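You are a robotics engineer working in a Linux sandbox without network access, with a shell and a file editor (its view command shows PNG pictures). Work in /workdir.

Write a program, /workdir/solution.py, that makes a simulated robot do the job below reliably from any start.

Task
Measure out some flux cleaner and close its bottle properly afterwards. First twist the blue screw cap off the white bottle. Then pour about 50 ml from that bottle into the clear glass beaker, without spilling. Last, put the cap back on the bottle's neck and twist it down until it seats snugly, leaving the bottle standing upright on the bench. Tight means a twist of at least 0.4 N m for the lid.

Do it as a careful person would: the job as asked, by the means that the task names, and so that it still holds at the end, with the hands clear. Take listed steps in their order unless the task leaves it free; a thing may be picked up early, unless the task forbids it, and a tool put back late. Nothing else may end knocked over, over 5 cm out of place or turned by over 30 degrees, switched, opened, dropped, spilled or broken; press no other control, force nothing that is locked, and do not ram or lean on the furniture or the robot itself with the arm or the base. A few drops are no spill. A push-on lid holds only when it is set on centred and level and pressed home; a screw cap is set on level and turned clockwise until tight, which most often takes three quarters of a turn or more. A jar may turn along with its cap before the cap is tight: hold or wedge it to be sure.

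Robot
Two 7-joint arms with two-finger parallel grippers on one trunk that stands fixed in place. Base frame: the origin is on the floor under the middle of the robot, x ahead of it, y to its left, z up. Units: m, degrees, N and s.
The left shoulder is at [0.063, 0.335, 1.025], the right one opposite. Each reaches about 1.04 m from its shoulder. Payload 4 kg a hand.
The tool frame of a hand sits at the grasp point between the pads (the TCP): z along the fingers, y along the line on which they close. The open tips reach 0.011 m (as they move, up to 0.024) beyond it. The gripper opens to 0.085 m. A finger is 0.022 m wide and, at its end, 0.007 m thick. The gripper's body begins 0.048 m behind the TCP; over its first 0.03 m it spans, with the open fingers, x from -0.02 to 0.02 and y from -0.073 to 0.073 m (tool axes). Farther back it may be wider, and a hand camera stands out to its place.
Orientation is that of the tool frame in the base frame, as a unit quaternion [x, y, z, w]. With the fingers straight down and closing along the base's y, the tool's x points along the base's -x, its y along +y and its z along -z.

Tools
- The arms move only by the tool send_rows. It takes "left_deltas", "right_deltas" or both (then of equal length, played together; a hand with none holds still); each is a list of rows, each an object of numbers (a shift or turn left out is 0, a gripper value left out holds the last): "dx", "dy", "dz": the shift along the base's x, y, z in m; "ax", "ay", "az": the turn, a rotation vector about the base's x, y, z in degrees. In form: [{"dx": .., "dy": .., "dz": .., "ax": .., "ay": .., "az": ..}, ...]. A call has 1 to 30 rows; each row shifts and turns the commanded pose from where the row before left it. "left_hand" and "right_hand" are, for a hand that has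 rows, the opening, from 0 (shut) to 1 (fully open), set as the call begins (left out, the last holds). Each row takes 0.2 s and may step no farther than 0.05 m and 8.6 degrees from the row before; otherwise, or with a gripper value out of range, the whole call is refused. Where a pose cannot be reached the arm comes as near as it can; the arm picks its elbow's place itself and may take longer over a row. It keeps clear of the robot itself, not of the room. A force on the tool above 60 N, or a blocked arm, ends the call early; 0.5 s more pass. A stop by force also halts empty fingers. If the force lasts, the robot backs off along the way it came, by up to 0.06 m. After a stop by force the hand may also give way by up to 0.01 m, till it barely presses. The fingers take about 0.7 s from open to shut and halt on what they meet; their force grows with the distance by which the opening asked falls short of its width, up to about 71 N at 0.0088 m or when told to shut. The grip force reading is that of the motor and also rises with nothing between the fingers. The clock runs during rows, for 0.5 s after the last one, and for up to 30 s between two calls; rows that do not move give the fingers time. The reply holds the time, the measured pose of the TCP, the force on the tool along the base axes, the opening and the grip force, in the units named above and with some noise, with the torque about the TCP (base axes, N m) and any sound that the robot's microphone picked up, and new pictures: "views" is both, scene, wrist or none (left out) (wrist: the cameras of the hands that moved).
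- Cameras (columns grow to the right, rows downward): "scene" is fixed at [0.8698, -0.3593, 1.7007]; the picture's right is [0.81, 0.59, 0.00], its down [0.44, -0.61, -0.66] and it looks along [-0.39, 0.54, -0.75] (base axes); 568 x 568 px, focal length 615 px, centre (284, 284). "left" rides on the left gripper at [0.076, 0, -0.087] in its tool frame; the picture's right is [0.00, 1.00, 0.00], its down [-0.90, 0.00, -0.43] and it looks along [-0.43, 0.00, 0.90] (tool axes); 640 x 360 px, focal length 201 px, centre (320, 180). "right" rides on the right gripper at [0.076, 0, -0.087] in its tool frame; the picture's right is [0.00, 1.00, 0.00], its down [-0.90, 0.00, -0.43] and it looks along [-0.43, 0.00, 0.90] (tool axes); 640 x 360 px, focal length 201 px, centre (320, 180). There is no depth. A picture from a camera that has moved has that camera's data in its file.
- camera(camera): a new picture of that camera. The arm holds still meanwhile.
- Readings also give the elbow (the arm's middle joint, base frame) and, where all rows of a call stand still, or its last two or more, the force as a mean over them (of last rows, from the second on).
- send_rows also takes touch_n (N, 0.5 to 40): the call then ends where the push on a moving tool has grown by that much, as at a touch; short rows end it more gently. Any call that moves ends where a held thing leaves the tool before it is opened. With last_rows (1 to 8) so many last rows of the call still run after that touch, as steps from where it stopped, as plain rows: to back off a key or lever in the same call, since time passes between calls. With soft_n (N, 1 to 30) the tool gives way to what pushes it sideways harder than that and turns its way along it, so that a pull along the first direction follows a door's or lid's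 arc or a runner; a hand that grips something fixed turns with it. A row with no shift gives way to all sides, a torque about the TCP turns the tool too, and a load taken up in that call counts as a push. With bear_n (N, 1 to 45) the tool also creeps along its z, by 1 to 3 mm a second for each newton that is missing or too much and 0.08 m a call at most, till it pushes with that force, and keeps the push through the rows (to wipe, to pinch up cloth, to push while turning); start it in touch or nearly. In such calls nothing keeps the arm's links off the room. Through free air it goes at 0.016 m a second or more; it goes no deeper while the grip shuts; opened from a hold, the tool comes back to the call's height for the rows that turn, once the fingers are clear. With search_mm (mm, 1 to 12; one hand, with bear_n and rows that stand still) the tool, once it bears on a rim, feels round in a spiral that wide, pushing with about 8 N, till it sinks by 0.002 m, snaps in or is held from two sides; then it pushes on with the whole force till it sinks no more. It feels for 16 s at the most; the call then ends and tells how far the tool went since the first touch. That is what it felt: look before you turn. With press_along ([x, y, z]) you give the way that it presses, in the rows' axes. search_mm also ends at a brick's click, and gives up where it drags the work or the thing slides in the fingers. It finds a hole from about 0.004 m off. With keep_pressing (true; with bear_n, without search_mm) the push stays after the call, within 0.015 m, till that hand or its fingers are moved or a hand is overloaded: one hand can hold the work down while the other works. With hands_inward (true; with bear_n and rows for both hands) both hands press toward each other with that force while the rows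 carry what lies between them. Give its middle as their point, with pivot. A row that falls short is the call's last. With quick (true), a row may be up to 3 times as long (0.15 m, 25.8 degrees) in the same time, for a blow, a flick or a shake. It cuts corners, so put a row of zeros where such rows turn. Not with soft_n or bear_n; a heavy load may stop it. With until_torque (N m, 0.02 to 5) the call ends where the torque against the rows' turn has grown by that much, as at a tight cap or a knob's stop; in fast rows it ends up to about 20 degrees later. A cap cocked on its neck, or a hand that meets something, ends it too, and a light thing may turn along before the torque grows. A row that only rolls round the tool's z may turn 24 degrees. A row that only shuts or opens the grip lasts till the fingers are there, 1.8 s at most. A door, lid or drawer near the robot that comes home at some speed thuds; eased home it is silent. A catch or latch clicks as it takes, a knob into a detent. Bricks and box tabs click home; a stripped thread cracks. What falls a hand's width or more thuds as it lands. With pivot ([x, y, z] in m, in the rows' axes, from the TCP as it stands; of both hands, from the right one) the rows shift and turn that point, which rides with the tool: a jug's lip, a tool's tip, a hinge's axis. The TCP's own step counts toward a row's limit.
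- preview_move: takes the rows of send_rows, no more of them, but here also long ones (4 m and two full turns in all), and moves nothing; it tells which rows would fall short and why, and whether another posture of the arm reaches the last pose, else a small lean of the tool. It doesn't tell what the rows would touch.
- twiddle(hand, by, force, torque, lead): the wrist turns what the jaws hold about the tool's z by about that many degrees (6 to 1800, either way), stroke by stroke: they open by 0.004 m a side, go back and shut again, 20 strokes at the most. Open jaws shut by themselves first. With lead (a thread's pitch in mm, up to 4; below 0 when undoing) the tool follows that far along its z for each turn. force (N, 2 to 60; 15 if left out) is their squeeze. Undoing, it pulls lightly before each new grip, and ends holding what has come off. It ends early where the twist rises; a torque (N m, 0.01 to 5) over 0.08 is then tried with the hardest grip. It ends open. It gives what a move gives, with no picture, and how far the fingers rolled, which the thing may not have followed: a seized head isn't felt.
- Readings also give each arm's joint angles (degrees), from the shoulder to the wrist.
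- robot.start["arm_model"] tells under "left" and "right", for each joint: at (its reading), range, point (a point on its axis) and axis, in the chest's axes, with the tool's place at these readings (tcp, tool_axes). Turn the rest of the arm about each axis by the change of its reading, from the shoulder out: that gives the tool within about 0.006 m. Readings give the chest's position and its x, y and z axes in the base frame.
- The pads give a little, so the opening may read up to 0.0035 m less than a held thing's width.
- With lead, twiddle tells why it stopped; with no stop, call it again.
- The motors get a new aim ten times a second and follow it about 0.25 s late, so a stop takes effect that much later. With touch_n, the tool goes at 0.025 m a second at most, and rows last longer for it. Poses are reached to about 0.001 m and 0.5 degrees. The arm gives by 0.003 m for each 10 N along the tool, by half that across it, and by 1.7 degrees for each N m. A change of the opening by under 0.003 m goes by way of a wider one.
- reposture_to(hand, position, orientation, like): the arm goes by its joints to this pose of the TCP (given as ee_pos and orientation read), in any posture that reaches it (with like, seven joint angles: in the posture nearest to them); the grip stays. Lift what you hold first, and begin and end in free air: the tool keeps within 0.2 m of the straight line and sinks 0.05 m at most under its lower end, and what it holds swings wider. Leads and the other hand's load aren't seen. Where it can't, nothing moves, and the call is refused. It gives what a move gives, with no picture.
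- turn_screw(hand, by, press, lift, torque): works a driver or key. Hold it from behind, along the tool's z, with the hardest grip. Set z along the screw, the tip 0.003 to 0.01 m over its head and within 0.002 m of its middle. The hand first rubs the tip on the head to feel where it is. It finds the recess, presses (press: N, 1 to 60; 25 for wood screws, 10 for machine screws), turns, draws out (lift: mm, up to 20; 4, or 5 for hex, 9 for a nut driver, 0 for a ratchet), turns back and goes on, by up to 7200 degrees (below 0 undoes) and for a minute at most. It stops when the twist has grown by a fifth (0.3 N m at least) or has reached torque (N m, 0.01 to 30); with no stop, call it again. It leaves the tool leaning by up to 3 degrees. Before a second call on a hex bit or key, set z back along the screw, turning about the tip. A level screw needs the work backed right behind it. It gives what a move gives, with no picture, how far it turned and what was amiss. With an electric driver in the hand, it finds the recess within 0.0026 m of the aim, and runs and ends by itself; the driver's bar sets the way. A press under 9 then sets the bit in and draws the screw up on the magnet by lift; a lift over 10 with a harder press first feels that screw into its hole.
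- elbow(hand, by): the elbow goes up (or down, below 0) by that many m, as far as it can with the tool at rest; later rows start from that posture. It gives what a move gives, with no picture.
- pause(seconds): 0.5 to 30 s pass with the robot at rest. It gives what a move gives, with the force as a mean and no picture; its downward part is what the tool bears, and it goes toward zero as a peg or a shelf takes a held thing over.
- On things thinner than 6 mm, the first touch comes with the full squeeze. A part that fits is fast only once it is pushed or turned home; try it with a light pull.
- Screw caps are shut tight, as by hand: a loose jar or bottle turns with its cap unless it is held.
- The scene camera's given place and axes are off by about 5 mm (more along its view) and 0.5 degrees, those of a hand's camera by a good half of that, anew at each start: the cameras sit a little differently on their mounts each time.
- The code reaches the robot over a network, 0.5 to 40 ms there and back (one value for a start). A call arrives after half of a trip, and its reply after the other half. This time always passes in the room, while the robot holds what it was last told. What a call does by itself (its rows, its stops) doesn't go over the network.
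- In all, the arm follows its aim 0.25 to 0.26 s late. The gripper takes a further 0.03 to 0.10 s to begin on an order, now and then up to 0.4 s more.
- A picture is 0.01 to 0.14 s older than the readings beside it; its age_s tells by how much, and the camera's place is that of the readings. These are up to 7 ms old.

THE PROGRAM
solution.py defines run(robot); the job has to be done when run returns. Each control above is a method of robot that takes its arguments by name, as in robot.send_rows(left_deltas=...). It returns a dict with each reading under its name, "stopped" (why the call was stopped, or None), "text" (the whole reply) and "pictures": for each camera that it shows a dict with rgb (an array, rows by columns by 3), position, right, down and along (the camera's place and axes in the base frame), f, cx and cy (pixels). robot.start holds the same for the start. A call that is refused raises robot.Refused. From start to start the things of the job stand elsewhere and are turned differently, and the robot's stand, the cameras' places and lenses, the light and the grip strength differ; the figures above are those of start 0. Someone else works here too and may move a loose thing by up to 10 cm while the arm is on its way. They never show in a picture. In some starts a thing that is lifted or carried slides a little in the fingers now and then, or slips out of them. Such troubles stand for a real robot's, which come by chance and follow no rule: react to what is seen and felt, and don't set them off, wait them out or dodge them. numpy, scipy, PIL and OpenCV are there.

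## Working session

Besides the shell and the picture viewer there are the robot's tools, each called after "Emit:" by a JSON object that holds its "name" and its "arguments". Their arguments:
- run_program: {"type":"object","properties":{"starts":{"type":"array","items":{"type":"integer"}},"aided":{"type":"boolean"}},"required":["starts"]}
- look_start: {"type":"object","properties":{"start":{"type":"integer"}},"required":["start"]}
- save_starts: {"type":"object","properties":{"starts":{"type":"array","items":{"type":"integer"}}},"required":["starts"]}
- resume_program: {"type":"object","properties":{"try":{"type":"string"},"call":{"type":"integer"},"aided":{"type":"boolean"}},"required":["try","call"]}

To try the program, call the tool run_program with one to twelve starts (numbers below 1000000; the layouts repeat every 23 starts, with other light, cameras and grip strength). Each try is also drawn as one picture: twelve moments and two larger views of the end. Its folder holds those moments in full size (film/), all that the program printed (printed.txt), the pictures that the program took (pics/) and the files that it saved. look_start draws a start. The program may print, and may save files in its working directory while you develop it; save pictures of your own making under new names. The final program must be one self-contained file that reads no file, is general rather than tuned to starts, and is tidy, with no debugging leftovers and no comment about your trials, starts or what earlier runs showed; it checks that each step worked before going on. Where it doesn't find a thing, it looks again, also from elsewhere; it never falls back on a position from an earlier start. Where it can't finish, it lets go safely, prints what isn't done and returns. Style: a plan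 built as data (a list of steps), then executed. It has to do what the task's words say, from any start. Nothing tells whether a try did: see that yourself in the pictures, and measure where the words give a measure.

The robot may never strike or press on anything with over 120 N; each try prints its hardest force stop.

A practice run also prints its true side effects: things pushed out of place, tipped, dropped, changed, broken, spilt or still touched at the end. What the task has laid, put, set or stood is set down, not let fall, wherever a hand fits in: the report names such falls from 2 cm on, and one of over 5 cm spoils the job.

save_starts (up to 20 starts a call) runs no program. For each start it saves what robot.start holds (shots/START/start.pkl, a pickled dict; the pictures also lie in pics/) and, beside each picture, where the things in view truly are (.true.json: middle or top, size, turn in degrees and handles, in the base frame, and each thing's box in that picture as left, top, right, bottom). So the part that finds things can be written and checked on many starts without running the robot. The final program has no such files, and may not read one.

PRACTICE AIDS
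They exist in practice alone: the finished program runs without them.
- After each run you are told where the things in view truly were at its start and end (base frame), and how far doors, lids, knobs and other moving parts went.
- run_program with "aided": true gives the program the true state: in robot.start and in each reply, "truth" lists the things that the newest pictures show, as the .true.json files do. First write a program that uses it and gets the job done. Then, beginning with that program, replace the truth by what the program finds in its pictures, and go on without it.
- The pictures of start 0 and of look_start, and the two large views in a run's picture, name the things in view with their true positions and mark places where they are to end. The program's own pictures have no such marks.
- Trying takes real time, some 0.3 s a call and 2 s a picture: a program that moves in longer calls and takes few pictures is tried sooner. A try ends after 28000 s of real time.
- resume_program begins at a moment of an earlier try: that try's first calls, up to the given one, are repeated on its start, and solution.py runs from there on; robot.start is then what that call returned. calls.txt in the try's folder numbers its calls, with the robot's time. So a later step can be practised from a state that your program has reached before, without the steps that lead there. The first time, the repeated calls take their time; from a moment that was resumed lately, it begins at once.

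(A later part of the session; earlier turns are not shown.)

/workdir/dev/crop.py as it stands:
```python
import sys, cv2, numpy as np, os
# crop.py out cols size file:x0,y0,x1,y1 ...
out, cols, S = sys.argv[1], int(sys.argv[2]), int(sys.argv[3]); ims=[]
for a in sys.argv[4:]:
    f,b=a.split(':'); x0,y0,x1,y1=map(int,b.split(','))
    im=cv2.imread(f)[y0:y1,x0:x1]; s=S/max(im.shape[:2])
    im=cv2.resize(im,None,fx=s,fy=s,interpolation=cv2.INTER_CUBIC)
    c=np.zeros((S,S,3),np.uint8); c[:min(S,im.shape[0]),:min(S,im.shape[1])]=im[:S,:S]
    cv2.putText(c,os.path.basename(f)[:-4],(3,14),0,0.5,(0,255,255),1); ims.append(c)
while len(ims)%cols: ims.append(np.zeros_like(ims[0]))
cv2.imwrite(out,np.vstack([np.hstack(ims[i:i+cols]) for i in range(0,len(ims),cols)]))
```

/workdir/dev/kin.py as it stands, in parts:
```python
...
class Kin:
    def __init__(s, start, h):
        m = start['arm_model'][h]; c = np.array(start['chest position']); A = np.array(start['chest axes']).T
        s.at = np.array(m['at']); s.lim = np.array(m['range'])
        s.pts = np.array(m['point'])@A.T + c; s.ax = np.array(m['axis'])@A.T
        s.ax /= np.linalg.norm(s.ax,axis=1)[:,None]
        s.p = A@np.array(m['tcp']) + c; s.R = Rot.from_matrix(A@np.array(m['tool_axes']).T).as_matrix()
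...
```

View /workdir/dev/v.png

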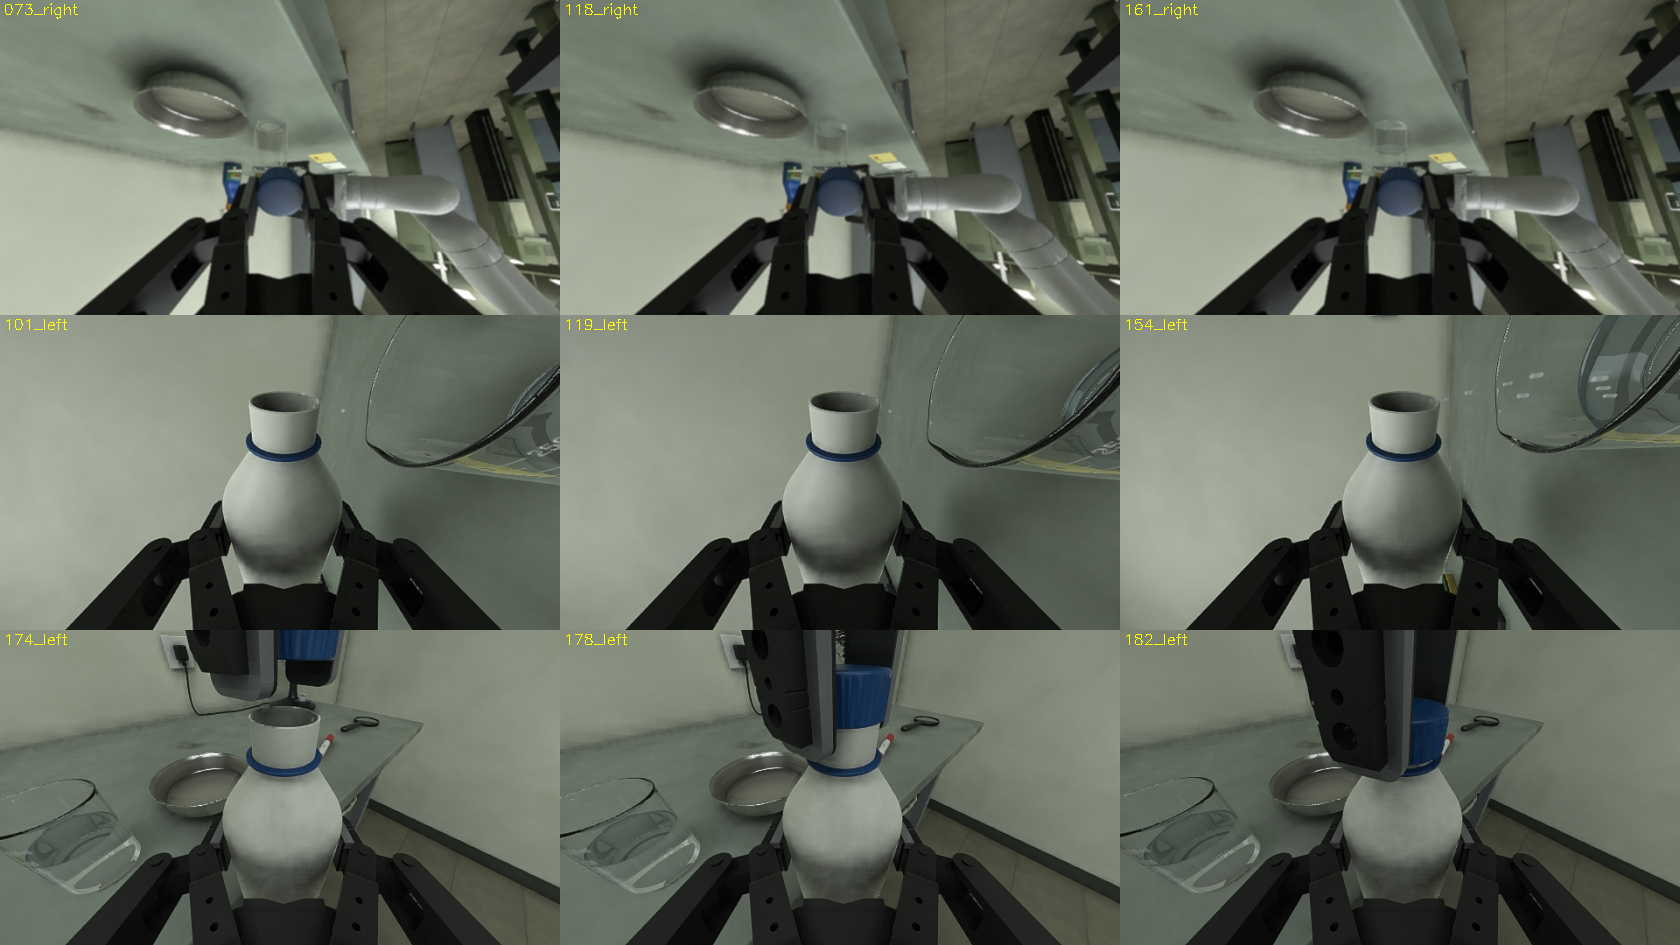

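```bash
cd /workdir; grep truth runs/007_start0/printed.txt | cut -c1-200 | sed -n '1p;5p;9,12p'; python3 - <<'EOF'
import numpy as np
from scipy.spatial.transform import Rotation as Rot
print(np.array([0.689,-0.075,0.985])+np.array([-93.5,-117.7,77.3])/1000)
EOF
P=runs/007_start0/pics; python3 dev/crop.py dev/v.png 4 400 runs/005_start0/pics/038_right.png:260,150,380,270 runs/006_start0/pics/053_right.png:260,150,380,270 $P/073_right.png:260,150,380,270 $P/175_right.png:260,150,380,270
```

```text
  truth [('flux cle', [0.772, 0.085, 1.029], -16.0, 80, {}), ('lab beak', [0.729, -0.005, 0.947], -136.0, 0, {}), ('lid', [0.601, -0.183, 1.052], 57.0, 51, {})]
  truth [('flux cle', [0.77, 0.085, 1.035], -19.0, 84, {}), ('lab beak', [0.729, -0.005, 0.947], -136.0, 0, {}), ('lid', [0.601, -0.183, 1.052], 57.0, 51, {})]
  truth [('flux cle', [0.77, 0.083, 1.048], -29.0, 93, {}), ('lab beak', [0.729, -0.005, 0.947], -136.0, 0, {}), ('lid', [0.601, -0.183, 1.052], 57.0, 51, {})]
  truth [('flux cle', [0.561, -0.122, 0.993], 0.0, 1, {}), ('lab beak', [0.729, -0.005, 0.947], -136.0, 0, {}), ('lid', [0.563, -0.123, 1.103], 5.0, 0, {})]
  truth [('flux cle', [0.561, -0.122, 0.991], 0.0, 1, {}), ('lab beak', [0.729, -0.005, 0.947], -136.0, 0, {}), ('lid', [0.561, -0.121, 1.083], 5.0, 0, {})]
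  truth [('flux cle', [0.56, -0.122, 0.991], 0.0, 1, {}), ('lab beak', [0.729, -0.005, 0.947], -136.0, 0, {}), ('lid', [0.56, -0.121, 1.071], 143.0, 1, {})]
[ 0.5955 -0.1927  1.0623]
```

View /workdir/dev/v.png

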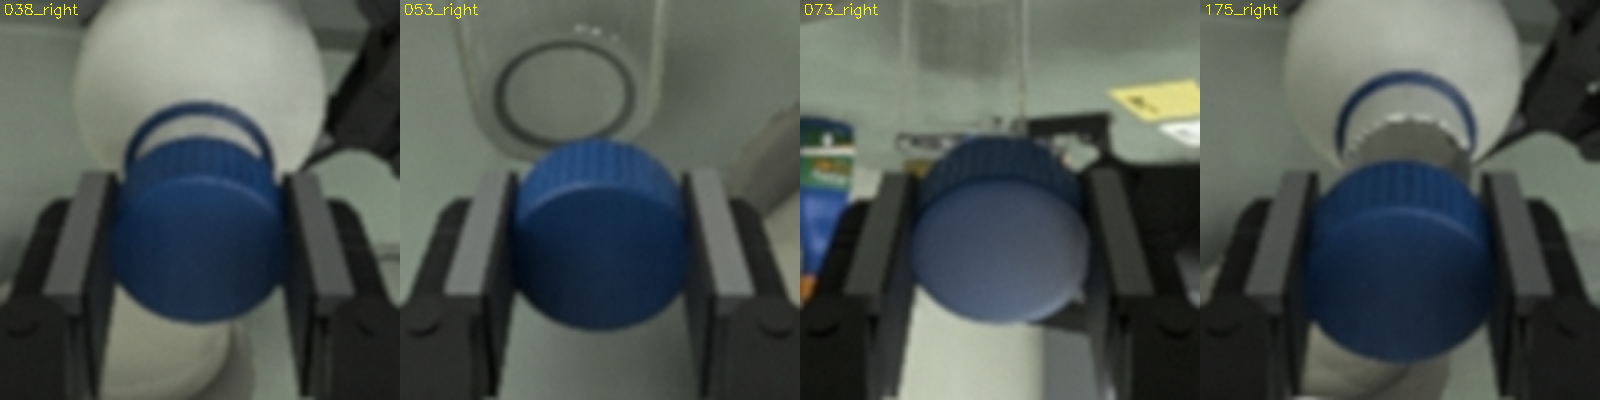

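```bash
cd /workdir; cat > dev/vis.py <<'EOF'
import numpy as np, cv2, json
def load(path):
    path=path.replace('.png','')
    j=json.load(open(path+'.json')); p={k:np.array(v) for k,v in j.items()}
    p['rgb']=cv2.imread(path+'.png')[...,::-1].copy(); return p
def proj(p,X):
    d=np.asarray(X)-p['position']; z=d@p['along']
    return np.stack([p['cx']+p['f']*(d@p['right'])/z, p['cy']+p['f']*(d@p['down'])/z],-1)
def ray(p,u,v):
    d=p['along']+p['right']*(u-p['cx'])/p['f']+p['down']*(v-p['cy'])/p['f']; return d/np.linalg.norm(d)
def circ(c,r,n=72,R=np.eye(3)):
    t=np.linspace(0,2*np.pi,n,endpoint=False); return np.asarray(c)+r*np.c_[np.cos(t),np.sin(t),0*t]@R.T
def show(p,sets,box,S=800,gain=1.0):
    x0,y0,x1,y1=box; s=S/max(x1-x0,y1-y0)
    im=cv2.resize(p['rgb'][y0:y1,x0:x1],None,fx=s,fy=s,interpolation=cv2.INTER_CUBIC)
    im=np.clip(im*gain,0,255).astype(np.uint8)
    cols=[(255,0,0),(255,255,0),(0,255,255),(255,0,255),(0,255,0),(255,128,0),(255,255,255)]
    for i,X in enumerate(sets):
        for u,v in proj(p,X): cv2.circle(im,(int((u-x0)*s),int((v-y0)*s)),1,cols[i%7],-1)
    c=np.zeros((S,S,3),np.uint8); c[:min(S,im.shape[0]),:min(S,im.shape[1])]=im[:S,:S]
    return c
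def save(ims,cols,f='dev/v.png'):
    ims=list(ims)
    while len(ims)%cols: ims.append(np.zeros_like(ims[0]))
    cv2.imwrite(f,np.vstack([np.hstack(ims[i:i+cols]) for i in range(0,len(ims),cols)])[...,::-1])
def unwrap(p,c,r,z0,z1,res=0.00025):
    t=np.radians(np.arange(-180,180,0.4)); z=np.arange(z1,z0,-res)
    X=np.stack(np.broadcast_arrays(c[0]+r*np.cos(t)[None],c[1]+r*np.sin(t)[None],z[:,None]),-1)
    uv=(proj(p,X)-0.5).astype(np.float32)
    return cv2.remap(p['rgb'],uv[...,0],uv[...,1],cv2.INTER_CUBIC)
EOF
python3 - <<'EOF'
import sys; sys.path.insert(0,'dev')
from vis import *
K=[0.729,-0.005]
sets=[circ(K+[0.995],0.0355,48),circ(K+[0.9],0.034,48),circ(K+[0.94],0.033,48)]
save([show(load('runs/005_start0/pics/027_left'),sets,(0,130,200,330),560,1.3),show(load('runs/007_start0/pics/174_left'),sets,(0,130,200,330),560,1.3),show(load('runs/005_start0/pics/004_left'),sets,(390,130,520,260),560,1.3),
show(load('runs/006_start0/pics/060_left'),sets,(340,0,640,300),560,1.3),show(load('runs/007_start0/pics/119_left'),sets,(400,0,640,240),560,1.3),show(load('runs/007_start0/pics/160_left'),sets,(380,0,640,260),560,1.3)],3)
EOF
```

```text
(no output)
```

View /workdir/dev/v.png

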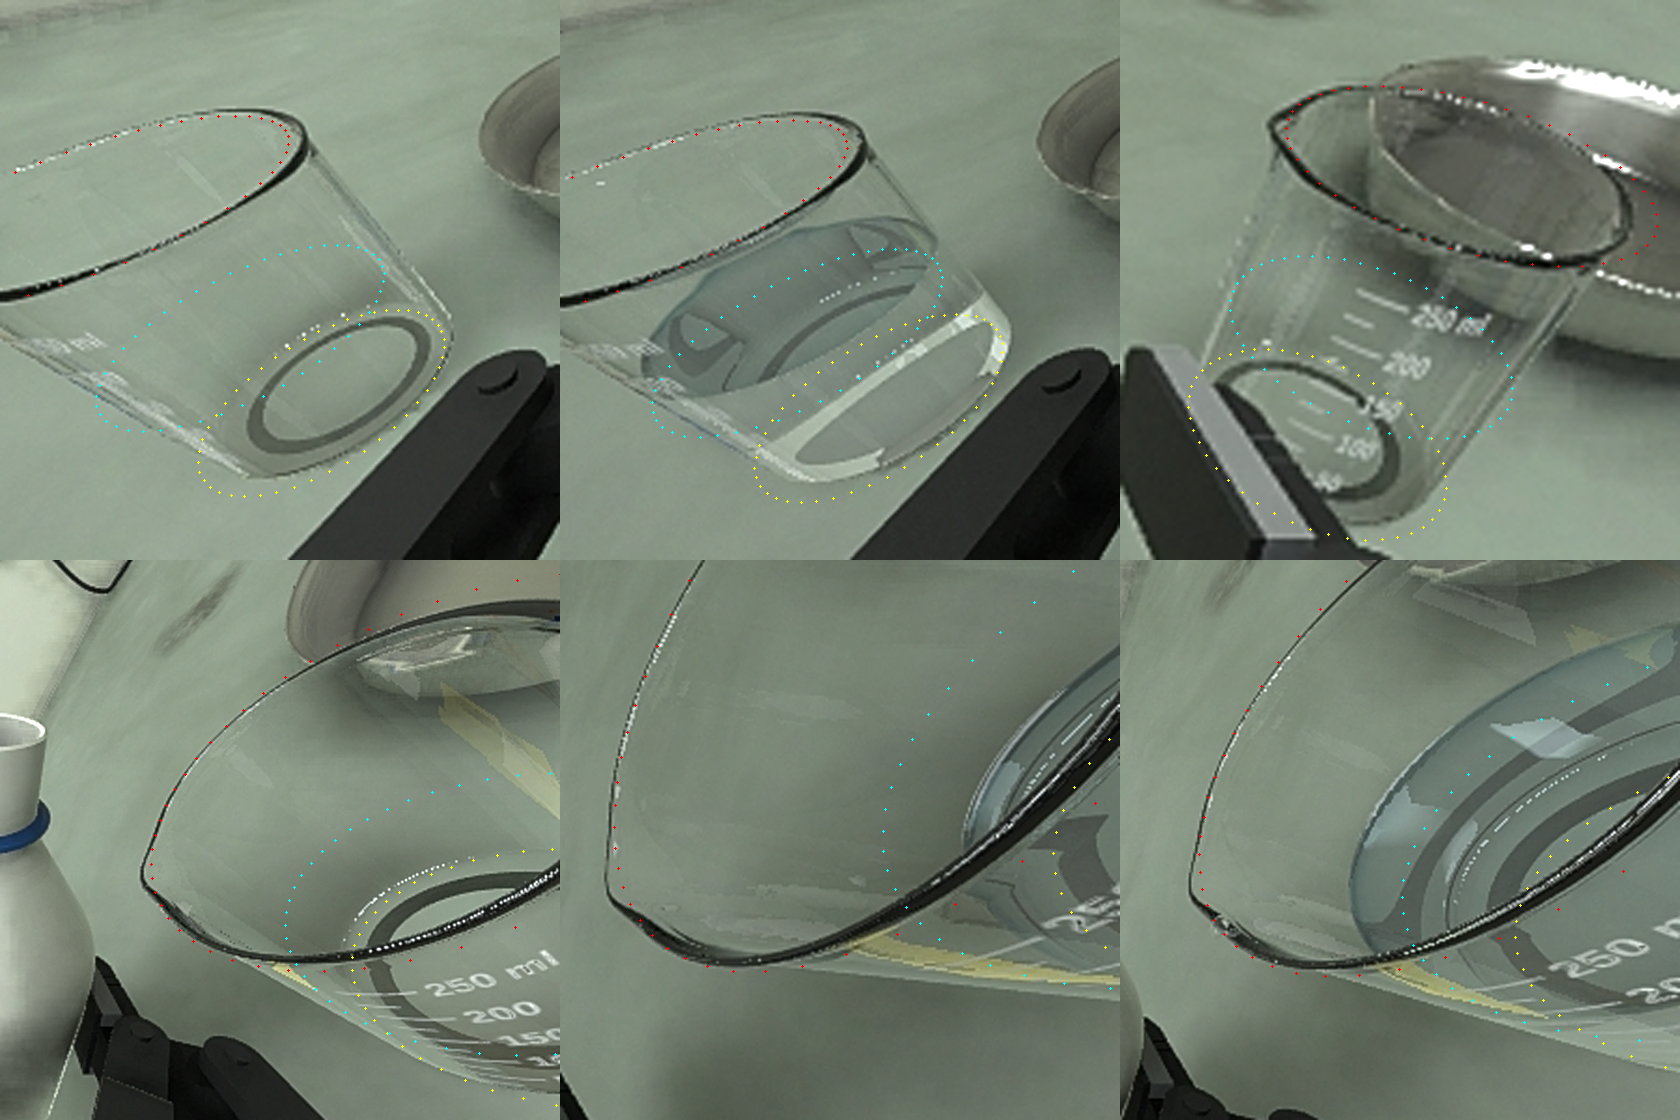

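```bash
cd /workdir; python3 - <<'EOF'
import sys; sys.path.insert(0,'dev')
from vis import *
import pickle
from scipy.spatial.transform import Rotation as Rot
g=0.085
S=[(0,s*(g/2+0.006),0.0,0.014) for s in(-1,1)]+[(0,s*(g/2+0.014),-0.028,0.017) for s in(-1,1)]+[(0,s*0.055,-0.055,0.02) for s in(-1,1)]+[(0,s*0.035,-0.08,0.026) for s in(-1,1)]
S+=[(0,0,-0.085,0.038),(0,0,-0.125,0.042),(-0.035,0,-0.11,0.03),(0.076,0,-0.095,0.025)]+[(0.055,s*0.025,-0.155,0.025) for s in(-1,1)]+[(0,0,z,0.048) for z in(-0.17,-0.215,-0.26,-0.31)]
ims=[]
for i,h,box in ((4,'right',(200,0,440,240)),(22,'left',(400,110,568,360)),(16,'right',(50,0,270,140)),(21,'right',(270,0,450,180))):
    s=pickle.load(open(f'shots/{i}/start.pkl','rb')); p=s['pictures']['scene']
    R=Rot.from_quat(s[h+'_orientation']); P=np.array(s[h+'_ee_pos'])
    M=np.c_[p['right'],p['down'],p['along']]
    ims.append(show(p,[circ(P+R.apply(x[:3]),x[3],40,M) for x in S],box,420,1.8))
p=load('runs/005_start0/pics/008_left'); B=[0.782,0.13]
prof=[(1.071,0.017),(1.055,0.017),(1.051,0.017),(1.015,0.034),(0.99,0.034)]
ims.append(show(p,[circ(B+[z],r,40) for z,r in prof],(200,50,440,290),420,1.2))
p=load('runs/005_start0/pics/004_left')
ims.append(show(p,[circ(B+[z],r,30) for z,r in prof+[(0.9,0.034)]],(230,70,410,250),420,1.2))
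p=load('runs/006_start0/pics/043_left'); B=[0.561,-0.123]
ims.append(show(p,[circ(B+[z+0.012],r,40) for z,r in [(1.068,0.0145),(1.051,0.017),(1.015,0.034)]],(220,60,420,260),420,1.2))
p=load('runs/005_start0/pics/004_left')
ims.append(show(p,[circ([1.06,0.228,z],r,30) for z,r in [(0.9,0.045),(1.0,0.045),(1.125,0.06)]],(130,0,300,170),420,1.2))
save(ims,4)
EOF
```

```text
(no output)
```

View /workdir/dev/v.png

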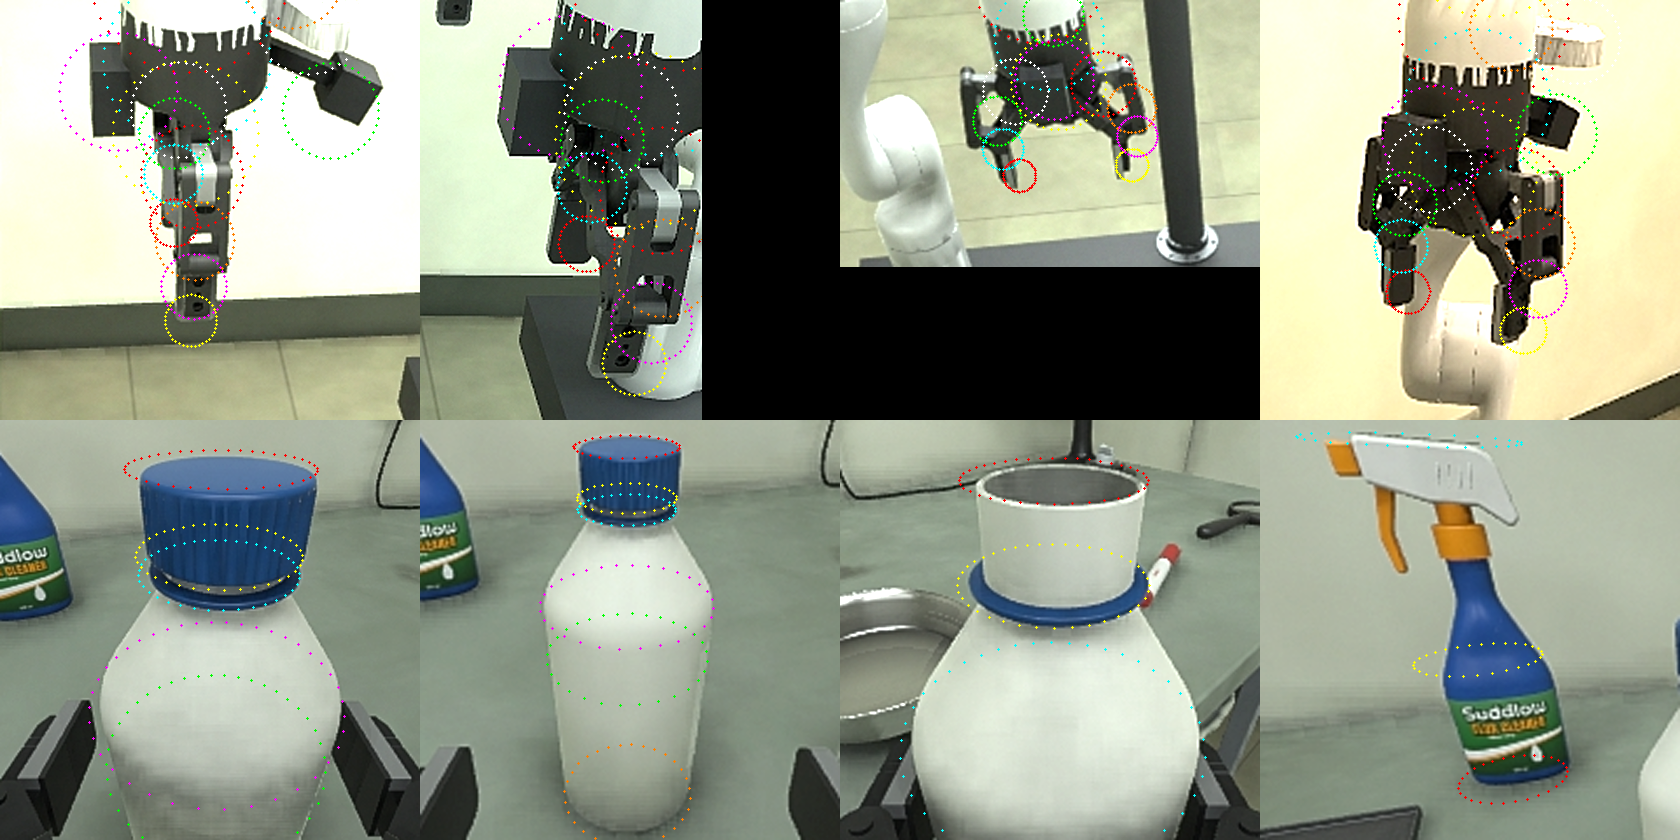

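```bash
cd /workdir; cat > dev/core0.py <<'EOF'
import numpy as np
from scipy.spatial.transform import Rotation as Rot
UP = np.array([0.0, 0.0, 1.0])
BENCH = 0.9
BODY_R, NECK_R, MOUTH_H, CAP_TOP = 0.034, 0.0135, 0.168, 0.171
BEAKER_R, BEAKER_H = 0.0355, 0.095
GRIP_H, PITCH = 0.088, 12.0
LOW = 0.05
SHOULDER = {'left': np.array([0.06, 0.335, 1.025]), 'right': np.array([0.06, -0.335, 1.025])}
OTHER = {'left': 'right', 'right': 'left'}
SIDE = {'left': 1, 'right': -1}
HAND = np.array([(0, s * y, z, r) for s in (-1, 1) for y, z, r in ((0.048, 0.0, 0.014), (0.056, -0.03, 0.017), (0.055, -0.06, 0.02), (0.04, -0.085, 0.026))]
   + [(0, 0, -0.085, 0.036), (0, 0, -0.125, 0.042), (-0.028, 0, -0.115, 0.03), (0.085, 0, -0.105, 0.025), (0.055, 0.025, -0.165, 0.025), (0.055, -0.025, -0.165, 0.025)]
   + [(0, 0, z, 0.048) for z in (-0.17, -0.215, -0.26, -0.31)])

def flat(deg): return np.array([np.cos(np.radians(deg)), np.sin(np.radians(deg)), 0.0])
def turn(axis, deg): return Rot.from_rotvec(np.asarray(axis) * np.radians(deg))
def heading(v): return np.degrees(np.arctan2(v[1], v[0]))
def side_grip(yaw, pitch=PITCH):
    y = flat(yaw - 90); z = flat(yaw) * np.cos(np.radians(pitch)) - UP * np.sin(np.radians(pitch))
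    return Rot.from_matrix(np.c_[np.cross(y, z), y, z])

def strain(hand, pose):
    p, R = pose; z = R.apply(UP)
    w = p - 0.3095 * z - SHOULDER[hand]; d = np.linalg.norm(w)
    if not 0.27 < d < 0.722: return np.inf
    n = w / d; up = UP - n * n[2]; up /= np.linalg.norm(up)
    a = (0.4208 ** 2 - 0.3143 ** 2 + d * d) / (2 * d)
    fore = (w - a * n - np.sqrt(0.4208 ** 2 - a * a) * up) / 0.3143
    bend = np.degrees(np.arccos(fore @ z))
    if bend > 110: return np.inf
    return (max(0, d - 0.66) / 0.05) ** 2 + (max(0, 0.33 - d) / 0.05) ** 2 + (max(0, bend - 85) / 25) ** 2

def clearance(balls, things):
    best = np.inf
    for x, y, r, top in things:
        dr = np.hypot(balls[:, 0] - x, balls[:, 1] - y) - r; dz = balls[:, 2] - top
        best = min(best, (np.where((dr > 0) & (dz > 0), np.hypot(dr, dz), np.maximum(dr, dz)) - balls[:, 3]).min())
    return best
def hand_balls(pose): return np.c_[pose[0] + pose[1].apply(HAND[:, :3]), HAND[:, 3]]

class Hold:
    def __init__(s):
        s.axis = side_grip(0).inv().apply(UP); s.mouth = s.axis * (MOUTH_H - GRIP_H)
    def pose(s, mouth, yaw, tilt=0.0):
        R = turn(flat(yaw), tilt) * side_grip(yaw)
        R = R * Rot.align_vectors([side_grip(0).inv().apply(UP)], [s.axis])[0]
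        return mouth - R.apply(s.mouth), R
    def balls(s, pose):
        pts = [s.mouth - s.axis * d for d in (0.012, 0.055, 0.085, 0.115, 0.145)]
        return np.vstack([hand_balls(pose), np.c_[pose[0] + pose[1].apply(pts), [0.018, 0.036, 0.036, 0.036, 0.04]]])
    def pour(s, beaker, yaw, side, tilt, back=0.0):
        u = flat(yaw - 90 * side); c, n = np.cos(np.radians(tilt)), np.sin(np.radians(tilt))
        z = max(BEAKER_H + 0.004 + 0.0205 * n + 0.045 * c, LOW + MOUTH_H * c + 0.0205 * n)
        lip = np.r_[beaker[:2], BENCH + z] - 0.006 * u - back * flat(yaw)
        return s.pose(lip - NECK_R * (u * c - UP * n), yaw, side * tilt)
    def capper(s, pose, above):
        p, R = pose; a = R.apply(s.axis); y = R.apply([0, -1, 0]); y -= a * (y @ a); y /= np.linalg.norm(y)
        y = -y if np.cross(y, -a) @ R.apply(UP) > 0 else y
        return p + R.apply(s.mouth) + a * above, Rot.from_matrix(np.c_[np.cross(y, -a), y, -a])

def crowding(gap): return np.inf if gap < 0.008 else (max(0, 0.05 - gap) / 0.015) ** 2
def tall(things): return things
def plan_grasp(hand, bottle, things):
    best = (np.inf, None); base = heading(np.r_[bottle[:2], 0] - SHOULDER[hand])
    for off in range(-75, 76, 5):
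        yaw = base + off; R = side_grip(yaw); p = np.r_[bottle[:2], BENCH + GRIP_H]
        poses = [(p - b * flat(yaw) + h * UP, R) for b, h in ((0, 0), (0.04, 0.008), (0.08, 0.017), (0.11, 0.11), (0, 0.12))]
        cost = max(strain(hand, q) for q in poses) + crowding(min(clearance(hand_balls(q), things) for q in poses)) + (off / 40) ** 2
        best = min(best, (cost, yaw), key=lambda t: t[0])
    return best
def plan_pour(hand, hold, beaker, things):
    best = (np.inf, None); base = heading(np.r_[beaker[:2], 0] - SHOULDER[hand])
    for off in range(-60, 61, 10):
        for side in (1, -1):
            yaw = base + off
            poses = [hold.pour(beaker, yaw, side, t, b) for t, b in ((0, 0.08), (30, 0.08), (60, 0.08), (60, 0), (75, 0), (90, 0))]
            cost = max(strain(hand, q) for q in poses) + crowding(min(clearance(hold.balls(q), things) for q in poses)) + (off / 40) ** 2 + (0.5 if side != SIDE[hand] else 0)
            best = min(best, (cost, (yaw, side)), key=lambda t: t[0])
    return best
def plan_work(hand, hold, things):
    best = (np.inf, None); sd = SIDE[hand]; tilt = 22
    z = BENCH + LOW + MOUTH_H * np.cos(np.radians(tilt)) + BODY_R * np.sin(np.radians(tilt))
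    for x in (0.6, 0.64, 0.68, 0.72):
        for y in np.arange(-0.3, 0.11, 0.05) * sd:
            mouth = np.array([x, y, z]); base = heading(mouth - SHOULDER[hand])
            for off in (-30, -15, 0, 15):
                yaw = base + off * sd; q = hold.pose(mouth, yaw, sd * tilt)
                cost = strain(hand, q) + strain(OTHER[hand], hold.capper(q, 0.06)) + (off / 40) ** 2 + ((0.72 - x) / 0.04) ** 2
                if cost < best[0]:
                    cost += crowding(min(clearance(hold.balls(k), things) for k in (q, hold.pose(mouth, yaw, 0))))
                    best = min(best, (cost, (mouth, yaw, sd * tilt)), key=lambda t: t[0])
    return best

class Trouble(Exception): pass
class Body:
    def __init__(s, robot):
        s.robot, s.now = robot, robot.start
        s.aim = {h: s.pose(h) for h in SHOULDER}
    def pose(s, h): return np.array(s.now[h + '_ee_pos']), Rot.from_quat(s.now[h + '_orientation'])
    def call(s, name, **k):
        out = getattr(s.robot, name)(**k)
        if 'left_ee_pos' in out: s.now = out
        s.log(name, out)
        return out
    def log(s, name, out): pass
    def follow(s, h, poses, step=0.025, angle=5.0, **k):
        rows = []; p0, R0 = s.aim[h]
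        for p, R in poses:
            d, w = p - p0, np.degrees((R * R0.inv()).as_rotvec())
            n = int(max(1, np.ceil(np.linalg.norm(d) / step), np.ceil(np.linalg.norm(w) / angle)))
            rows += [dict(zip(('dx', 'dy', 'dz', 'ax', 'ay', 'az'), (np.r_[d, w] / n).tolist()))] * n
            p0, R0 = p, R
        s.aim[h] = (p0, R0)
        for i in range(0, len(rows), 30):
            out = s.call('send_rows', **{h + '_deltas': rows[i:i + 30]}, **k)
            if out['stopped']:
                print('STOP', out['stopped']); s.aim[h] = s.pose(h); return out['stopped']
        p, R = s.pose(h)
        if np.linalg.norm(p - p0) > 0.006 or (R * R0.inv()).magnitude() > 0.05:
            print('SHORT', h, p - p0, s.now[h + '_joint angles'], [l for l in out['text'].split('\n') if not l.startswith(('left_', 'right_', 'chest'))])
            raise Trouble('short')
    def reposture(s, h, pose, like):
        s.call('reposture_to', hand=h, position=pose[0].tolist(), orientation=pose[1].as_quat().tolist(), like=like)
        s.aim[h] = pose
    def grip(s, h, v, **k): return s.call('send_rows', **{h + '_deltas': [{}] * 4, h + '_hand': v}, **k)
EOF
cat > dev/survey.py <<'EOF'
import pickle
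def thing(o, name):
    for t in o.get('truth', []):
        if t['name']==name: return t
class Dev(Body):
    H='left'; tag=''; prev={}; known={}; n=0
    def log(s, name, out):
        s.n+=1
        for t in out.get('truth', []): s.known[t['name']]=t
        if out.get('pictures'):
            pickle.dump(dict(tag=s.tag,pics={c:{k:v for k,v in p.items()} for c,p in out['pictures'].items()},truth=out.get('truth'),now={k:v for k,v in s.now.items() if k not in('pictures','text','arm_model','truth')},H=s.H), open(f'p{s.n:03d}_{s.tag}.pkl','wb'))
        if name=='camera': return
        msg=''
        for nm,h in (('flux cleaner bottle',s.H),('lid',OTHER[s.H]),('lab beaker',None)):
            t=thing(out,nm)
            if not t: continue
            c=np.array(t['centre'])
            if h and s.now[h+'_finger_gap']<0.075 and s.now[h+'_gripper_force']>20:
                p,R=s.pose(h); msg+=f" {nm[:4]} in hand {np.round(R.inv().apply(c-p)*1000,1)} tilt {t.get('tilt')} gap {s.now[h+'_finger_gap']};"
            elif nm!='lid' or True:
                if nm in s.prev and np.linalg.norm(c-s.prev[nm])>0.003 and nm!='lid': msg+=f" {nm[:4]} MOVED {np.round(c-s.prev[nm],3)};"
            s.prev[nm]=c
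        print(s.n, out.get('time_s'), s.tag, name, msg, out['stopped'] or '', [l for l in out['text'].split('\n') if not l.startswith(('left','right','chest','time','stopped'))] or '')
    def snap(s, tag, *cams):
        s.tag=tag
        for c in cams: s.call('camera', camera=c)
    def where(s, nm): return np.array(s.known[nm]['centre'])
    def things(s, beaker=True):
        out=[(9,9,0.01,0.9)]
        if beaker: out.append((*s.where('lab beaker')[:2],0.04,0.995))
        if 'flux cleaner spray bottle' in s.known: out.append((*s.where('flux cleaner spray bottle')[:2],0.065,1.13))
        return out
def run(robot):
    b=Dev(robot); b.log('start', robot.start)
    for h in SHOULDER:
        b.follow(h,[(np.array([0.44,0.2*SIDE[h],1.22]), turn([0,1,0],-22)*Rot.from_quat([0,1,0,0]))],0.04,8)
    b.snap('survey','left','right')
    hold=Hold(); opts=[]
    for h in SHOULDER:
        g=plan_grasp(h,b.where('flux cleaner bottle'),b.things()); p=plan_pour(h,hold,b.where('lab beaker'),b.things(False)); w=plan_work(h,hold,b.things())
        print(h,g,p,w); opts.append((g[0]+p[0]+w[0],h))
    H=b.H=min(opts)[1]; C=OTHER[H]
    park=(np.array([0.38,-0.33*SIDE[H],1.25]), turn(UP,-30*SIDE[H])*Rot.from_quat([0,1,0,0]))
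    b.follow(C,[park],0.04,8)
    first=True
    for attempt in range(4):
        B=b.where('flux cleaner bottle'); yaw=plan_grasp(H,B,b.things())[1]; R=side_grip(yaw); G=np.r_[B[:2],BENCH+GRIP_H]
        stand=(G-0.11*flat(yaw)+0.11*UP,R)
        if first: b.reposture(H,stand,[-SIDE[H]*yaw-15,30,-20,115,0,-40,15]); first=False; print(b.now[H+'_joint angles'])
        else: b.follow(H,[stand])
        b.snap('stand',H)
        if np.linalg.norm(b.where('flux cleaner bottle')-B)>0.004: continue
        b.follow(H,[(G-0.08*flat(yaw)+0.017*UP,R)]); b.snap('pre',H)
        if np.linalg.norm(b.where('flux cleaner bottle')-B)>0.004: b.follow(H,[stand]); continue
        b.follow(H,[(G,R)],0.012); b.snap('at',H)
        if np.linalg.norm(b.where('flux cleaner bottle')-B)>0.004: b.follow(H,[(G-0.08*flat(yaw)+0.017*UP,R),stand]); continue
        b.grip(H,0.0); b.snap('gripped',H)
        if b.follow(H,[(G+0.05*UP,R)],0.008) or b.now[H+'_finger_gap']<0.06:
            b.snap('lost',H,'scene'); b.grip(H,1.0); b.follow(H,[stand]); continue
        break
    print('weight', b.call('pause',seconds=8)[H+'_mean force'])
    HI=BENCH+BEAKER_H+0.02+MOUTH_H
    mouth,wy,wt=plan_work(H,hold,b.things())[1]; work=hold.pose(mouth,wy,wt)
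    over=np.r_[mouth[:2],HI]
    b.tag='carry'
    b.follow(H,[hold.pose(np.r_[B[:2],HI],yaw)],0.015); b.follow(H,[hold.pose(over,wy)],0.02,4); b.follow(H,[work],0.012,3)
    b.snap('work',H)
    lid=b.where('lid'); hover=hold.capper(work,0.07); on=hold.capper(work,0.010)
    print('lid-mouth',work[1].inv().apply(lid-mouth))
    mid=(hover[0]*0.7+park[0]*0.3+0.02*UP,hover[1])
    b.follow(C,[mid,hover],0.03,6,**{C+'_hand':0.62}); print(b.now[C+'_joint angles']); b.snap('hover',H,C)
    b.follow(C,[on],0.01); b.snap('oncap',H,C)
    o=b.call('twiddle',hand=C,by=-900,force=60,lead=-3); b.aim[C]=b.pose(C); print(b.now[C+'_joint angles']); b.snap('off',H,C)
    off=b.pose(C); a=-off[1].apply(UP)
    b.follow(C,[(off[0]+0.03*a,off[1])],0.006); b.snap('lifted',H,C)
    away=(hover[0]-np.array([0.06,0.13*SIDE[H],0]),hover[1])
    b.follow(C,[away],0.02,8); b.snap('away',H,C)
    b.follow(H,[hold.pose(over,wy)],0.012,3)
    for attempt in range(3):
        K=b.where('lab beaker'); py,ps=plan_pour(H,hold,K,b.things(False))[1]
        b.tag='topour'
        q=hold.pour(K,py,ps,0,0.08); b.follow(H,[(np.r_[q[0][:2],b.aim[H][0][2]],q[1])],0.02,4); b.snap('near',H)
        if np.linalg.norm(b.where('lab beaker')-K)<0.004: break
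    b.follow(H,[hold.pour(K,py,ps,t,0.08) for t in (15,30,45,60)],0.012,3); b.snap('view0',H); print(b.now[H+'_joint angles'])
    for i,th in enumerate((81.5,83.5,85)):
        b.follow(H,[hold.pour(K,py,ps,60),hold.pour(K,py,ps,70),hold.pour(K,py,ps,76)],0.012,2.5); b.follow(H,[hold.pour(K,py,ps,th)],0.005,0.8)
        o=b.call('pause',seconds=8); print('tilt',np.degrees(np.arccos(b.pose(H)[1].apply(hold.axis)[2])).round(2),o[H+'_mean force']); b.snap(f'pour{i}',H)
        b.follow(H,[hold.pour(K,py,ps,70),hold.pour(K,py,ps,60),hold.pour(K,py,ps,60,0.08)],0.012,2.5); b.snap(f'view{i+1}',H)
    b.follow(H,[hold.pour(K,py,ps,t,0.08) for t in (45,30,15)]+[(np.r_[q[0][:2],hold.pose(over,wy)[0][2]],q[1])],0.012,3)
    b.follow(H,[hold.pose(over,wy)],0.02,4); b.follow(H,[work],0.012,3)
    b.follow(C,[(off[0]+0.04*a,off[1])],0.02,8); b.follow(C,[(off[0]+0.012*a,off[1])],0.006); b.snap('above',H,C)
    b.follow(C,[(off[0]-0.02*a,off[1])],0.002,touch_n=4); b.snap('seton',H,C)
    o=b.call('twiddle',hand=C,by=900,force=30,lead=3,torque=0.7); b.aim[C]=b.pose(C)
    p,R=b.pose(C); b.follow(C,[(p+0.06*a,R),(away[0],R)]); b.snap('shut',H)
    print('lid-bottle', work[1].inv().apply(b.where('lid')-b.where('flux cleaner bottle'))@hold.axis)
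    b.follow(H,[hold.pose(over,wy)],0.012,3); b.follow(H,[hold.pose(np.r_[B[:2],HI],yaw)],0.02,4)
    b.follow(H,[(G+0.02*UP,R:=side_grip(yaw))],0.012); b.follow(H,[(G-0.015*UP,R)],0.002,touch_n=4)
    b.grip(H,1.0); b.follow(H,[(G-0.08*flat(yaw)+0.017*UP,R),stand],0.015); b.snap('end',H)
EOF
cat dev/core0.py dev/survey.py > solution.py; python3 - <<'EOF'
import sys,json,time; sys.path.insert(0,'dev')
from core0 import *
hold=Hold()
for i in range(23):
    th={t['name']:t['centre'] for t in json.load(open(f'shots/{i}/pics/000_scene.true.json'))['things']}
    B,K=np.array(th['flux cleaner bottle']),np.array(th['lab beaker']); things=[(*K[:2],0.04,0.995)]
    s=''; t=time.time()
    for h in SHOULDER:
        g=plan_grasp(h,B,things); p=plan_pour(h,hold,K,[(9,9,.1,.9)]); w=plan_work(h,hold,things)
        f=lambda x: 'None' if x is None else str(np.round(np.hstack([x] if np.isscalar(x) else x),2).tolist())
        s+=f' | {h[0]} {g[0]:.1f} {f(g[1])} {p[0]:.1f} {f(p[1])} {w[0]:.1f} {f(w[1])}'
    print(i,s)
print(time.time()-t)
EOF
```

```text
0  | l 0.3 [-30.85] 0.0 [-26.94, 1.0] 0.7 [0.72, -0.3, 1.12, -58.89, 22.0] | r 3.3 [-7.22] 0.0 [26.26, -1.0] 0.7 [0.72, 0.3, 1.12, 58.89, -22.0]
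1  | l 0.0 [-28.06] 0.0 [-22.36, 1.0] 0.7 [0.72, -0.3, 1.12, -58.89, 22.0] | r 0.0 [25.45] 0.0 [19.83, -1.0] 0.7 [0.72, 0.3, 1.12, 58.89, -22.0]
2  | l 0.0 [-16.18] 0.0 [-29.39, 1.0] 0.7 [0.72, -0.3, 1.12, -58.89, 22.0] | r 0.0 [33.54] 0.0 [20.23, -1.0] 0.7 [0.72, 0.3, 1.12, 58.89, -22.0]
3  | l 0.0 [-31.37] inf None 0.7 [0.72, -0.3, 1.12, -58.89, 22.0] | r 0.0 [19.37] 0.0 [7.14, -1.0] 0.7 [0.72, 0.3, 1.12, 58.89, -22.0]
4  | l 0.7 [23.32] 0.2 [-45.3, 1.0] 0.7 [0.72, -0.3, 1.12, -58.89, 22.0] | r 0.0 [41.51] 0.0 [33.85, -1.0] 0.8 [0.72, 0.3, 1.12, 58.89, -22.0]
5  | l 0.2 [-43.51] 0.0 [-27.7, 1.0] 0.7 [0.72, -0.3, 1.12, -58.89, 22.0] | r 0.1 [20.56] 0.0 [18.63, -1.0] 0.7 [0.72, 0.3, 1.12, 58.89, -22.0]
6  | l 0.0 [-17.79] 0.0 [-26.65, 1.0] 0.7 [0.72, -0.3, 1.12, -58.89, 22.0] | r 0.7 [-0.42] 0.0 [20.16, -1.0] 0.7 [0.72, 0.3, 1.12, 58.89, -22.0]
7  | l 0.1 [-21.38] 0.0 [-9.5, 1.0] 0.7 [0.72, -0.3, 1.12, -58.89, 22.0] | r 0.0 [38.57] 0.6 [31.88, -1.0] 0.7 [0.72, 0.3, 1.12, 58.89, -22.0]
8  | l 0.0 [-7.19] 0.0 [-28.96, 1.0] 0.7 [0.72, -0.3, 1.12, -58.89, 22.0] | r 1.7 [29.18] 0.0 [27.26, -1.0] 0.7 [0.72, 0.3, 1.12, 58.89, -22.0]
9  | l 0.0 [-17.57] 0.0 [-21.7, 1.0] 0.7 [0.72, -0.3, 1.12, -58.89, 22.0] | r 0.0 [28.47] 0.0 [19.24, -1.0] 0.7 [0.72, 0.3, 1.12, 58.89, -22.0]
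10  | l 6.0 [18.11] 0.0 [-19.88, 1.0] 0.7 [0.72, -0.3, 1.12, -58.89, 22.0] | r 0.6 [49.56] 0.0 [24.82, -1.0] 0.7 [0.72, 0.3, 1.12, 58.89, -22.0]
11  | l 0.0 [-27.14] 0.0 [-39.62, 1.0] 1.2 [0.68, -0.2, 1.12, -55.79, 22.0] | r 0.0 [18.43] 0.0 [4.15, -1.0] 0.7 [0.72, 0.3, 1.12, 58.89, -22.0]
12  | l 0.3 [-32.83] 0.0 [-21.22, 1.0] 0.7 [0.72, -0.3, 1.12, -58.89, 22.0] | r 0.0 [39.27] 0.0 [25.05, -1.0] 0.7 [0.72, 0.3, 1.12, 58.89, -22.0]
13  | l 0.0 [-21.09] 0.7 [-27.36, 1.0] 0.7 [0.72, -0.3, 1.12, -58.89, 22.0] | r 0.0 [28.53] 0.0 [13.2, -1.0] 0.7 [0.72, 0.3, 1.12, 58.89, -22.0]
14  | l 0.0 [-17.32] 0.0 [-18.06, 1.0] 0.7 [0.72, -0.3, 1.12, -58.89, 22.0] | r 0.0 [32.18] 0.0 [24.03, -1.0] 0.7 [0.72, 0.3, 1.12, 58.89, -22.0]
15  | l 0.5 [-42.82] 0.0 [-24.2, 1.0] 0.7 [0.72, -0.3, 1.12, -58.89, 22.0] | r 0.0 [39.49] 0.0 [24.46, -1.0] 0.7 [0.72, 0.3, 1.12, 58.89, -22.0]
16  | l inf None 0.0 [-15.85, 1.0] 0.7 [0.72, -0.3, 1.12, -58.89, 22.0] | r 1.5 [31.0] 0.0 [29.81, -1.0] 0.7 [0.72, 0.3, 1.12, 58.89, -22.0]
17  | l 0.0 [-8.17] 0.1 [-33.89, 1.0] 0.7 [0.72, -0.3, 1.12, -58.89, 22.0] | r 1.9 [6.77] 0.0 [32.46, -1.0] 0.7 [0.72, 0.3, 1.12, 58.89, -22.0]
18  | l 0.0 [-16.62] 0.0 [-28.75, 1.0] 0.7 [0.72, -0.3, 1.12, -58.89, 22.0] | r 0.3 [10.55] 0.0 [20.9, -1.0] 0.7 [0.72, 0.3, 1.12, 58.89, -22.0]
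19  | l 0.0 [-10.61] 0.0 [-30.57, 1.0] 0.7 [0.72, -0.3, 1.12, -58.89, 22.0] | r 0.0 [32.99] 0.0 [15.8, -1.0] 0.7 [0.72, 0.3, 1.12, 58.89, -22.0]
20  | l 0.0 [0.14] 0.0 [-29.56, 1.0] 0.7 [0.72, -0.3, 1.12, -58.89, 22.0] | r inf None 0.0 [25.63, -1.0] 0.7 [0.72, 0.3, 1.12, 58.89, -22.0]
21  | l 0.0 [-16.61] 0.0 [-29.72, 1.0] 0.7 [0.72, -0.3, 1.12, -58.89, 22.0] | r 0.0 [31.21] 0.0 [18.43, -1.0] 0.7 [0.72, 0.3, 1.12, 58.89, -22.0]
22  | l 0.2 [-13.92] 0.4 [-33.7, 1.0] 0.7 [0.72, -0.3, 1.12, -58.89, 22.0] | r 0.1 [15.99] 0.0 [41.18, -1.0] 1.9 [0.68, 0.05, 1.12, 46.84, -22.0]
0.28967976570129395
```

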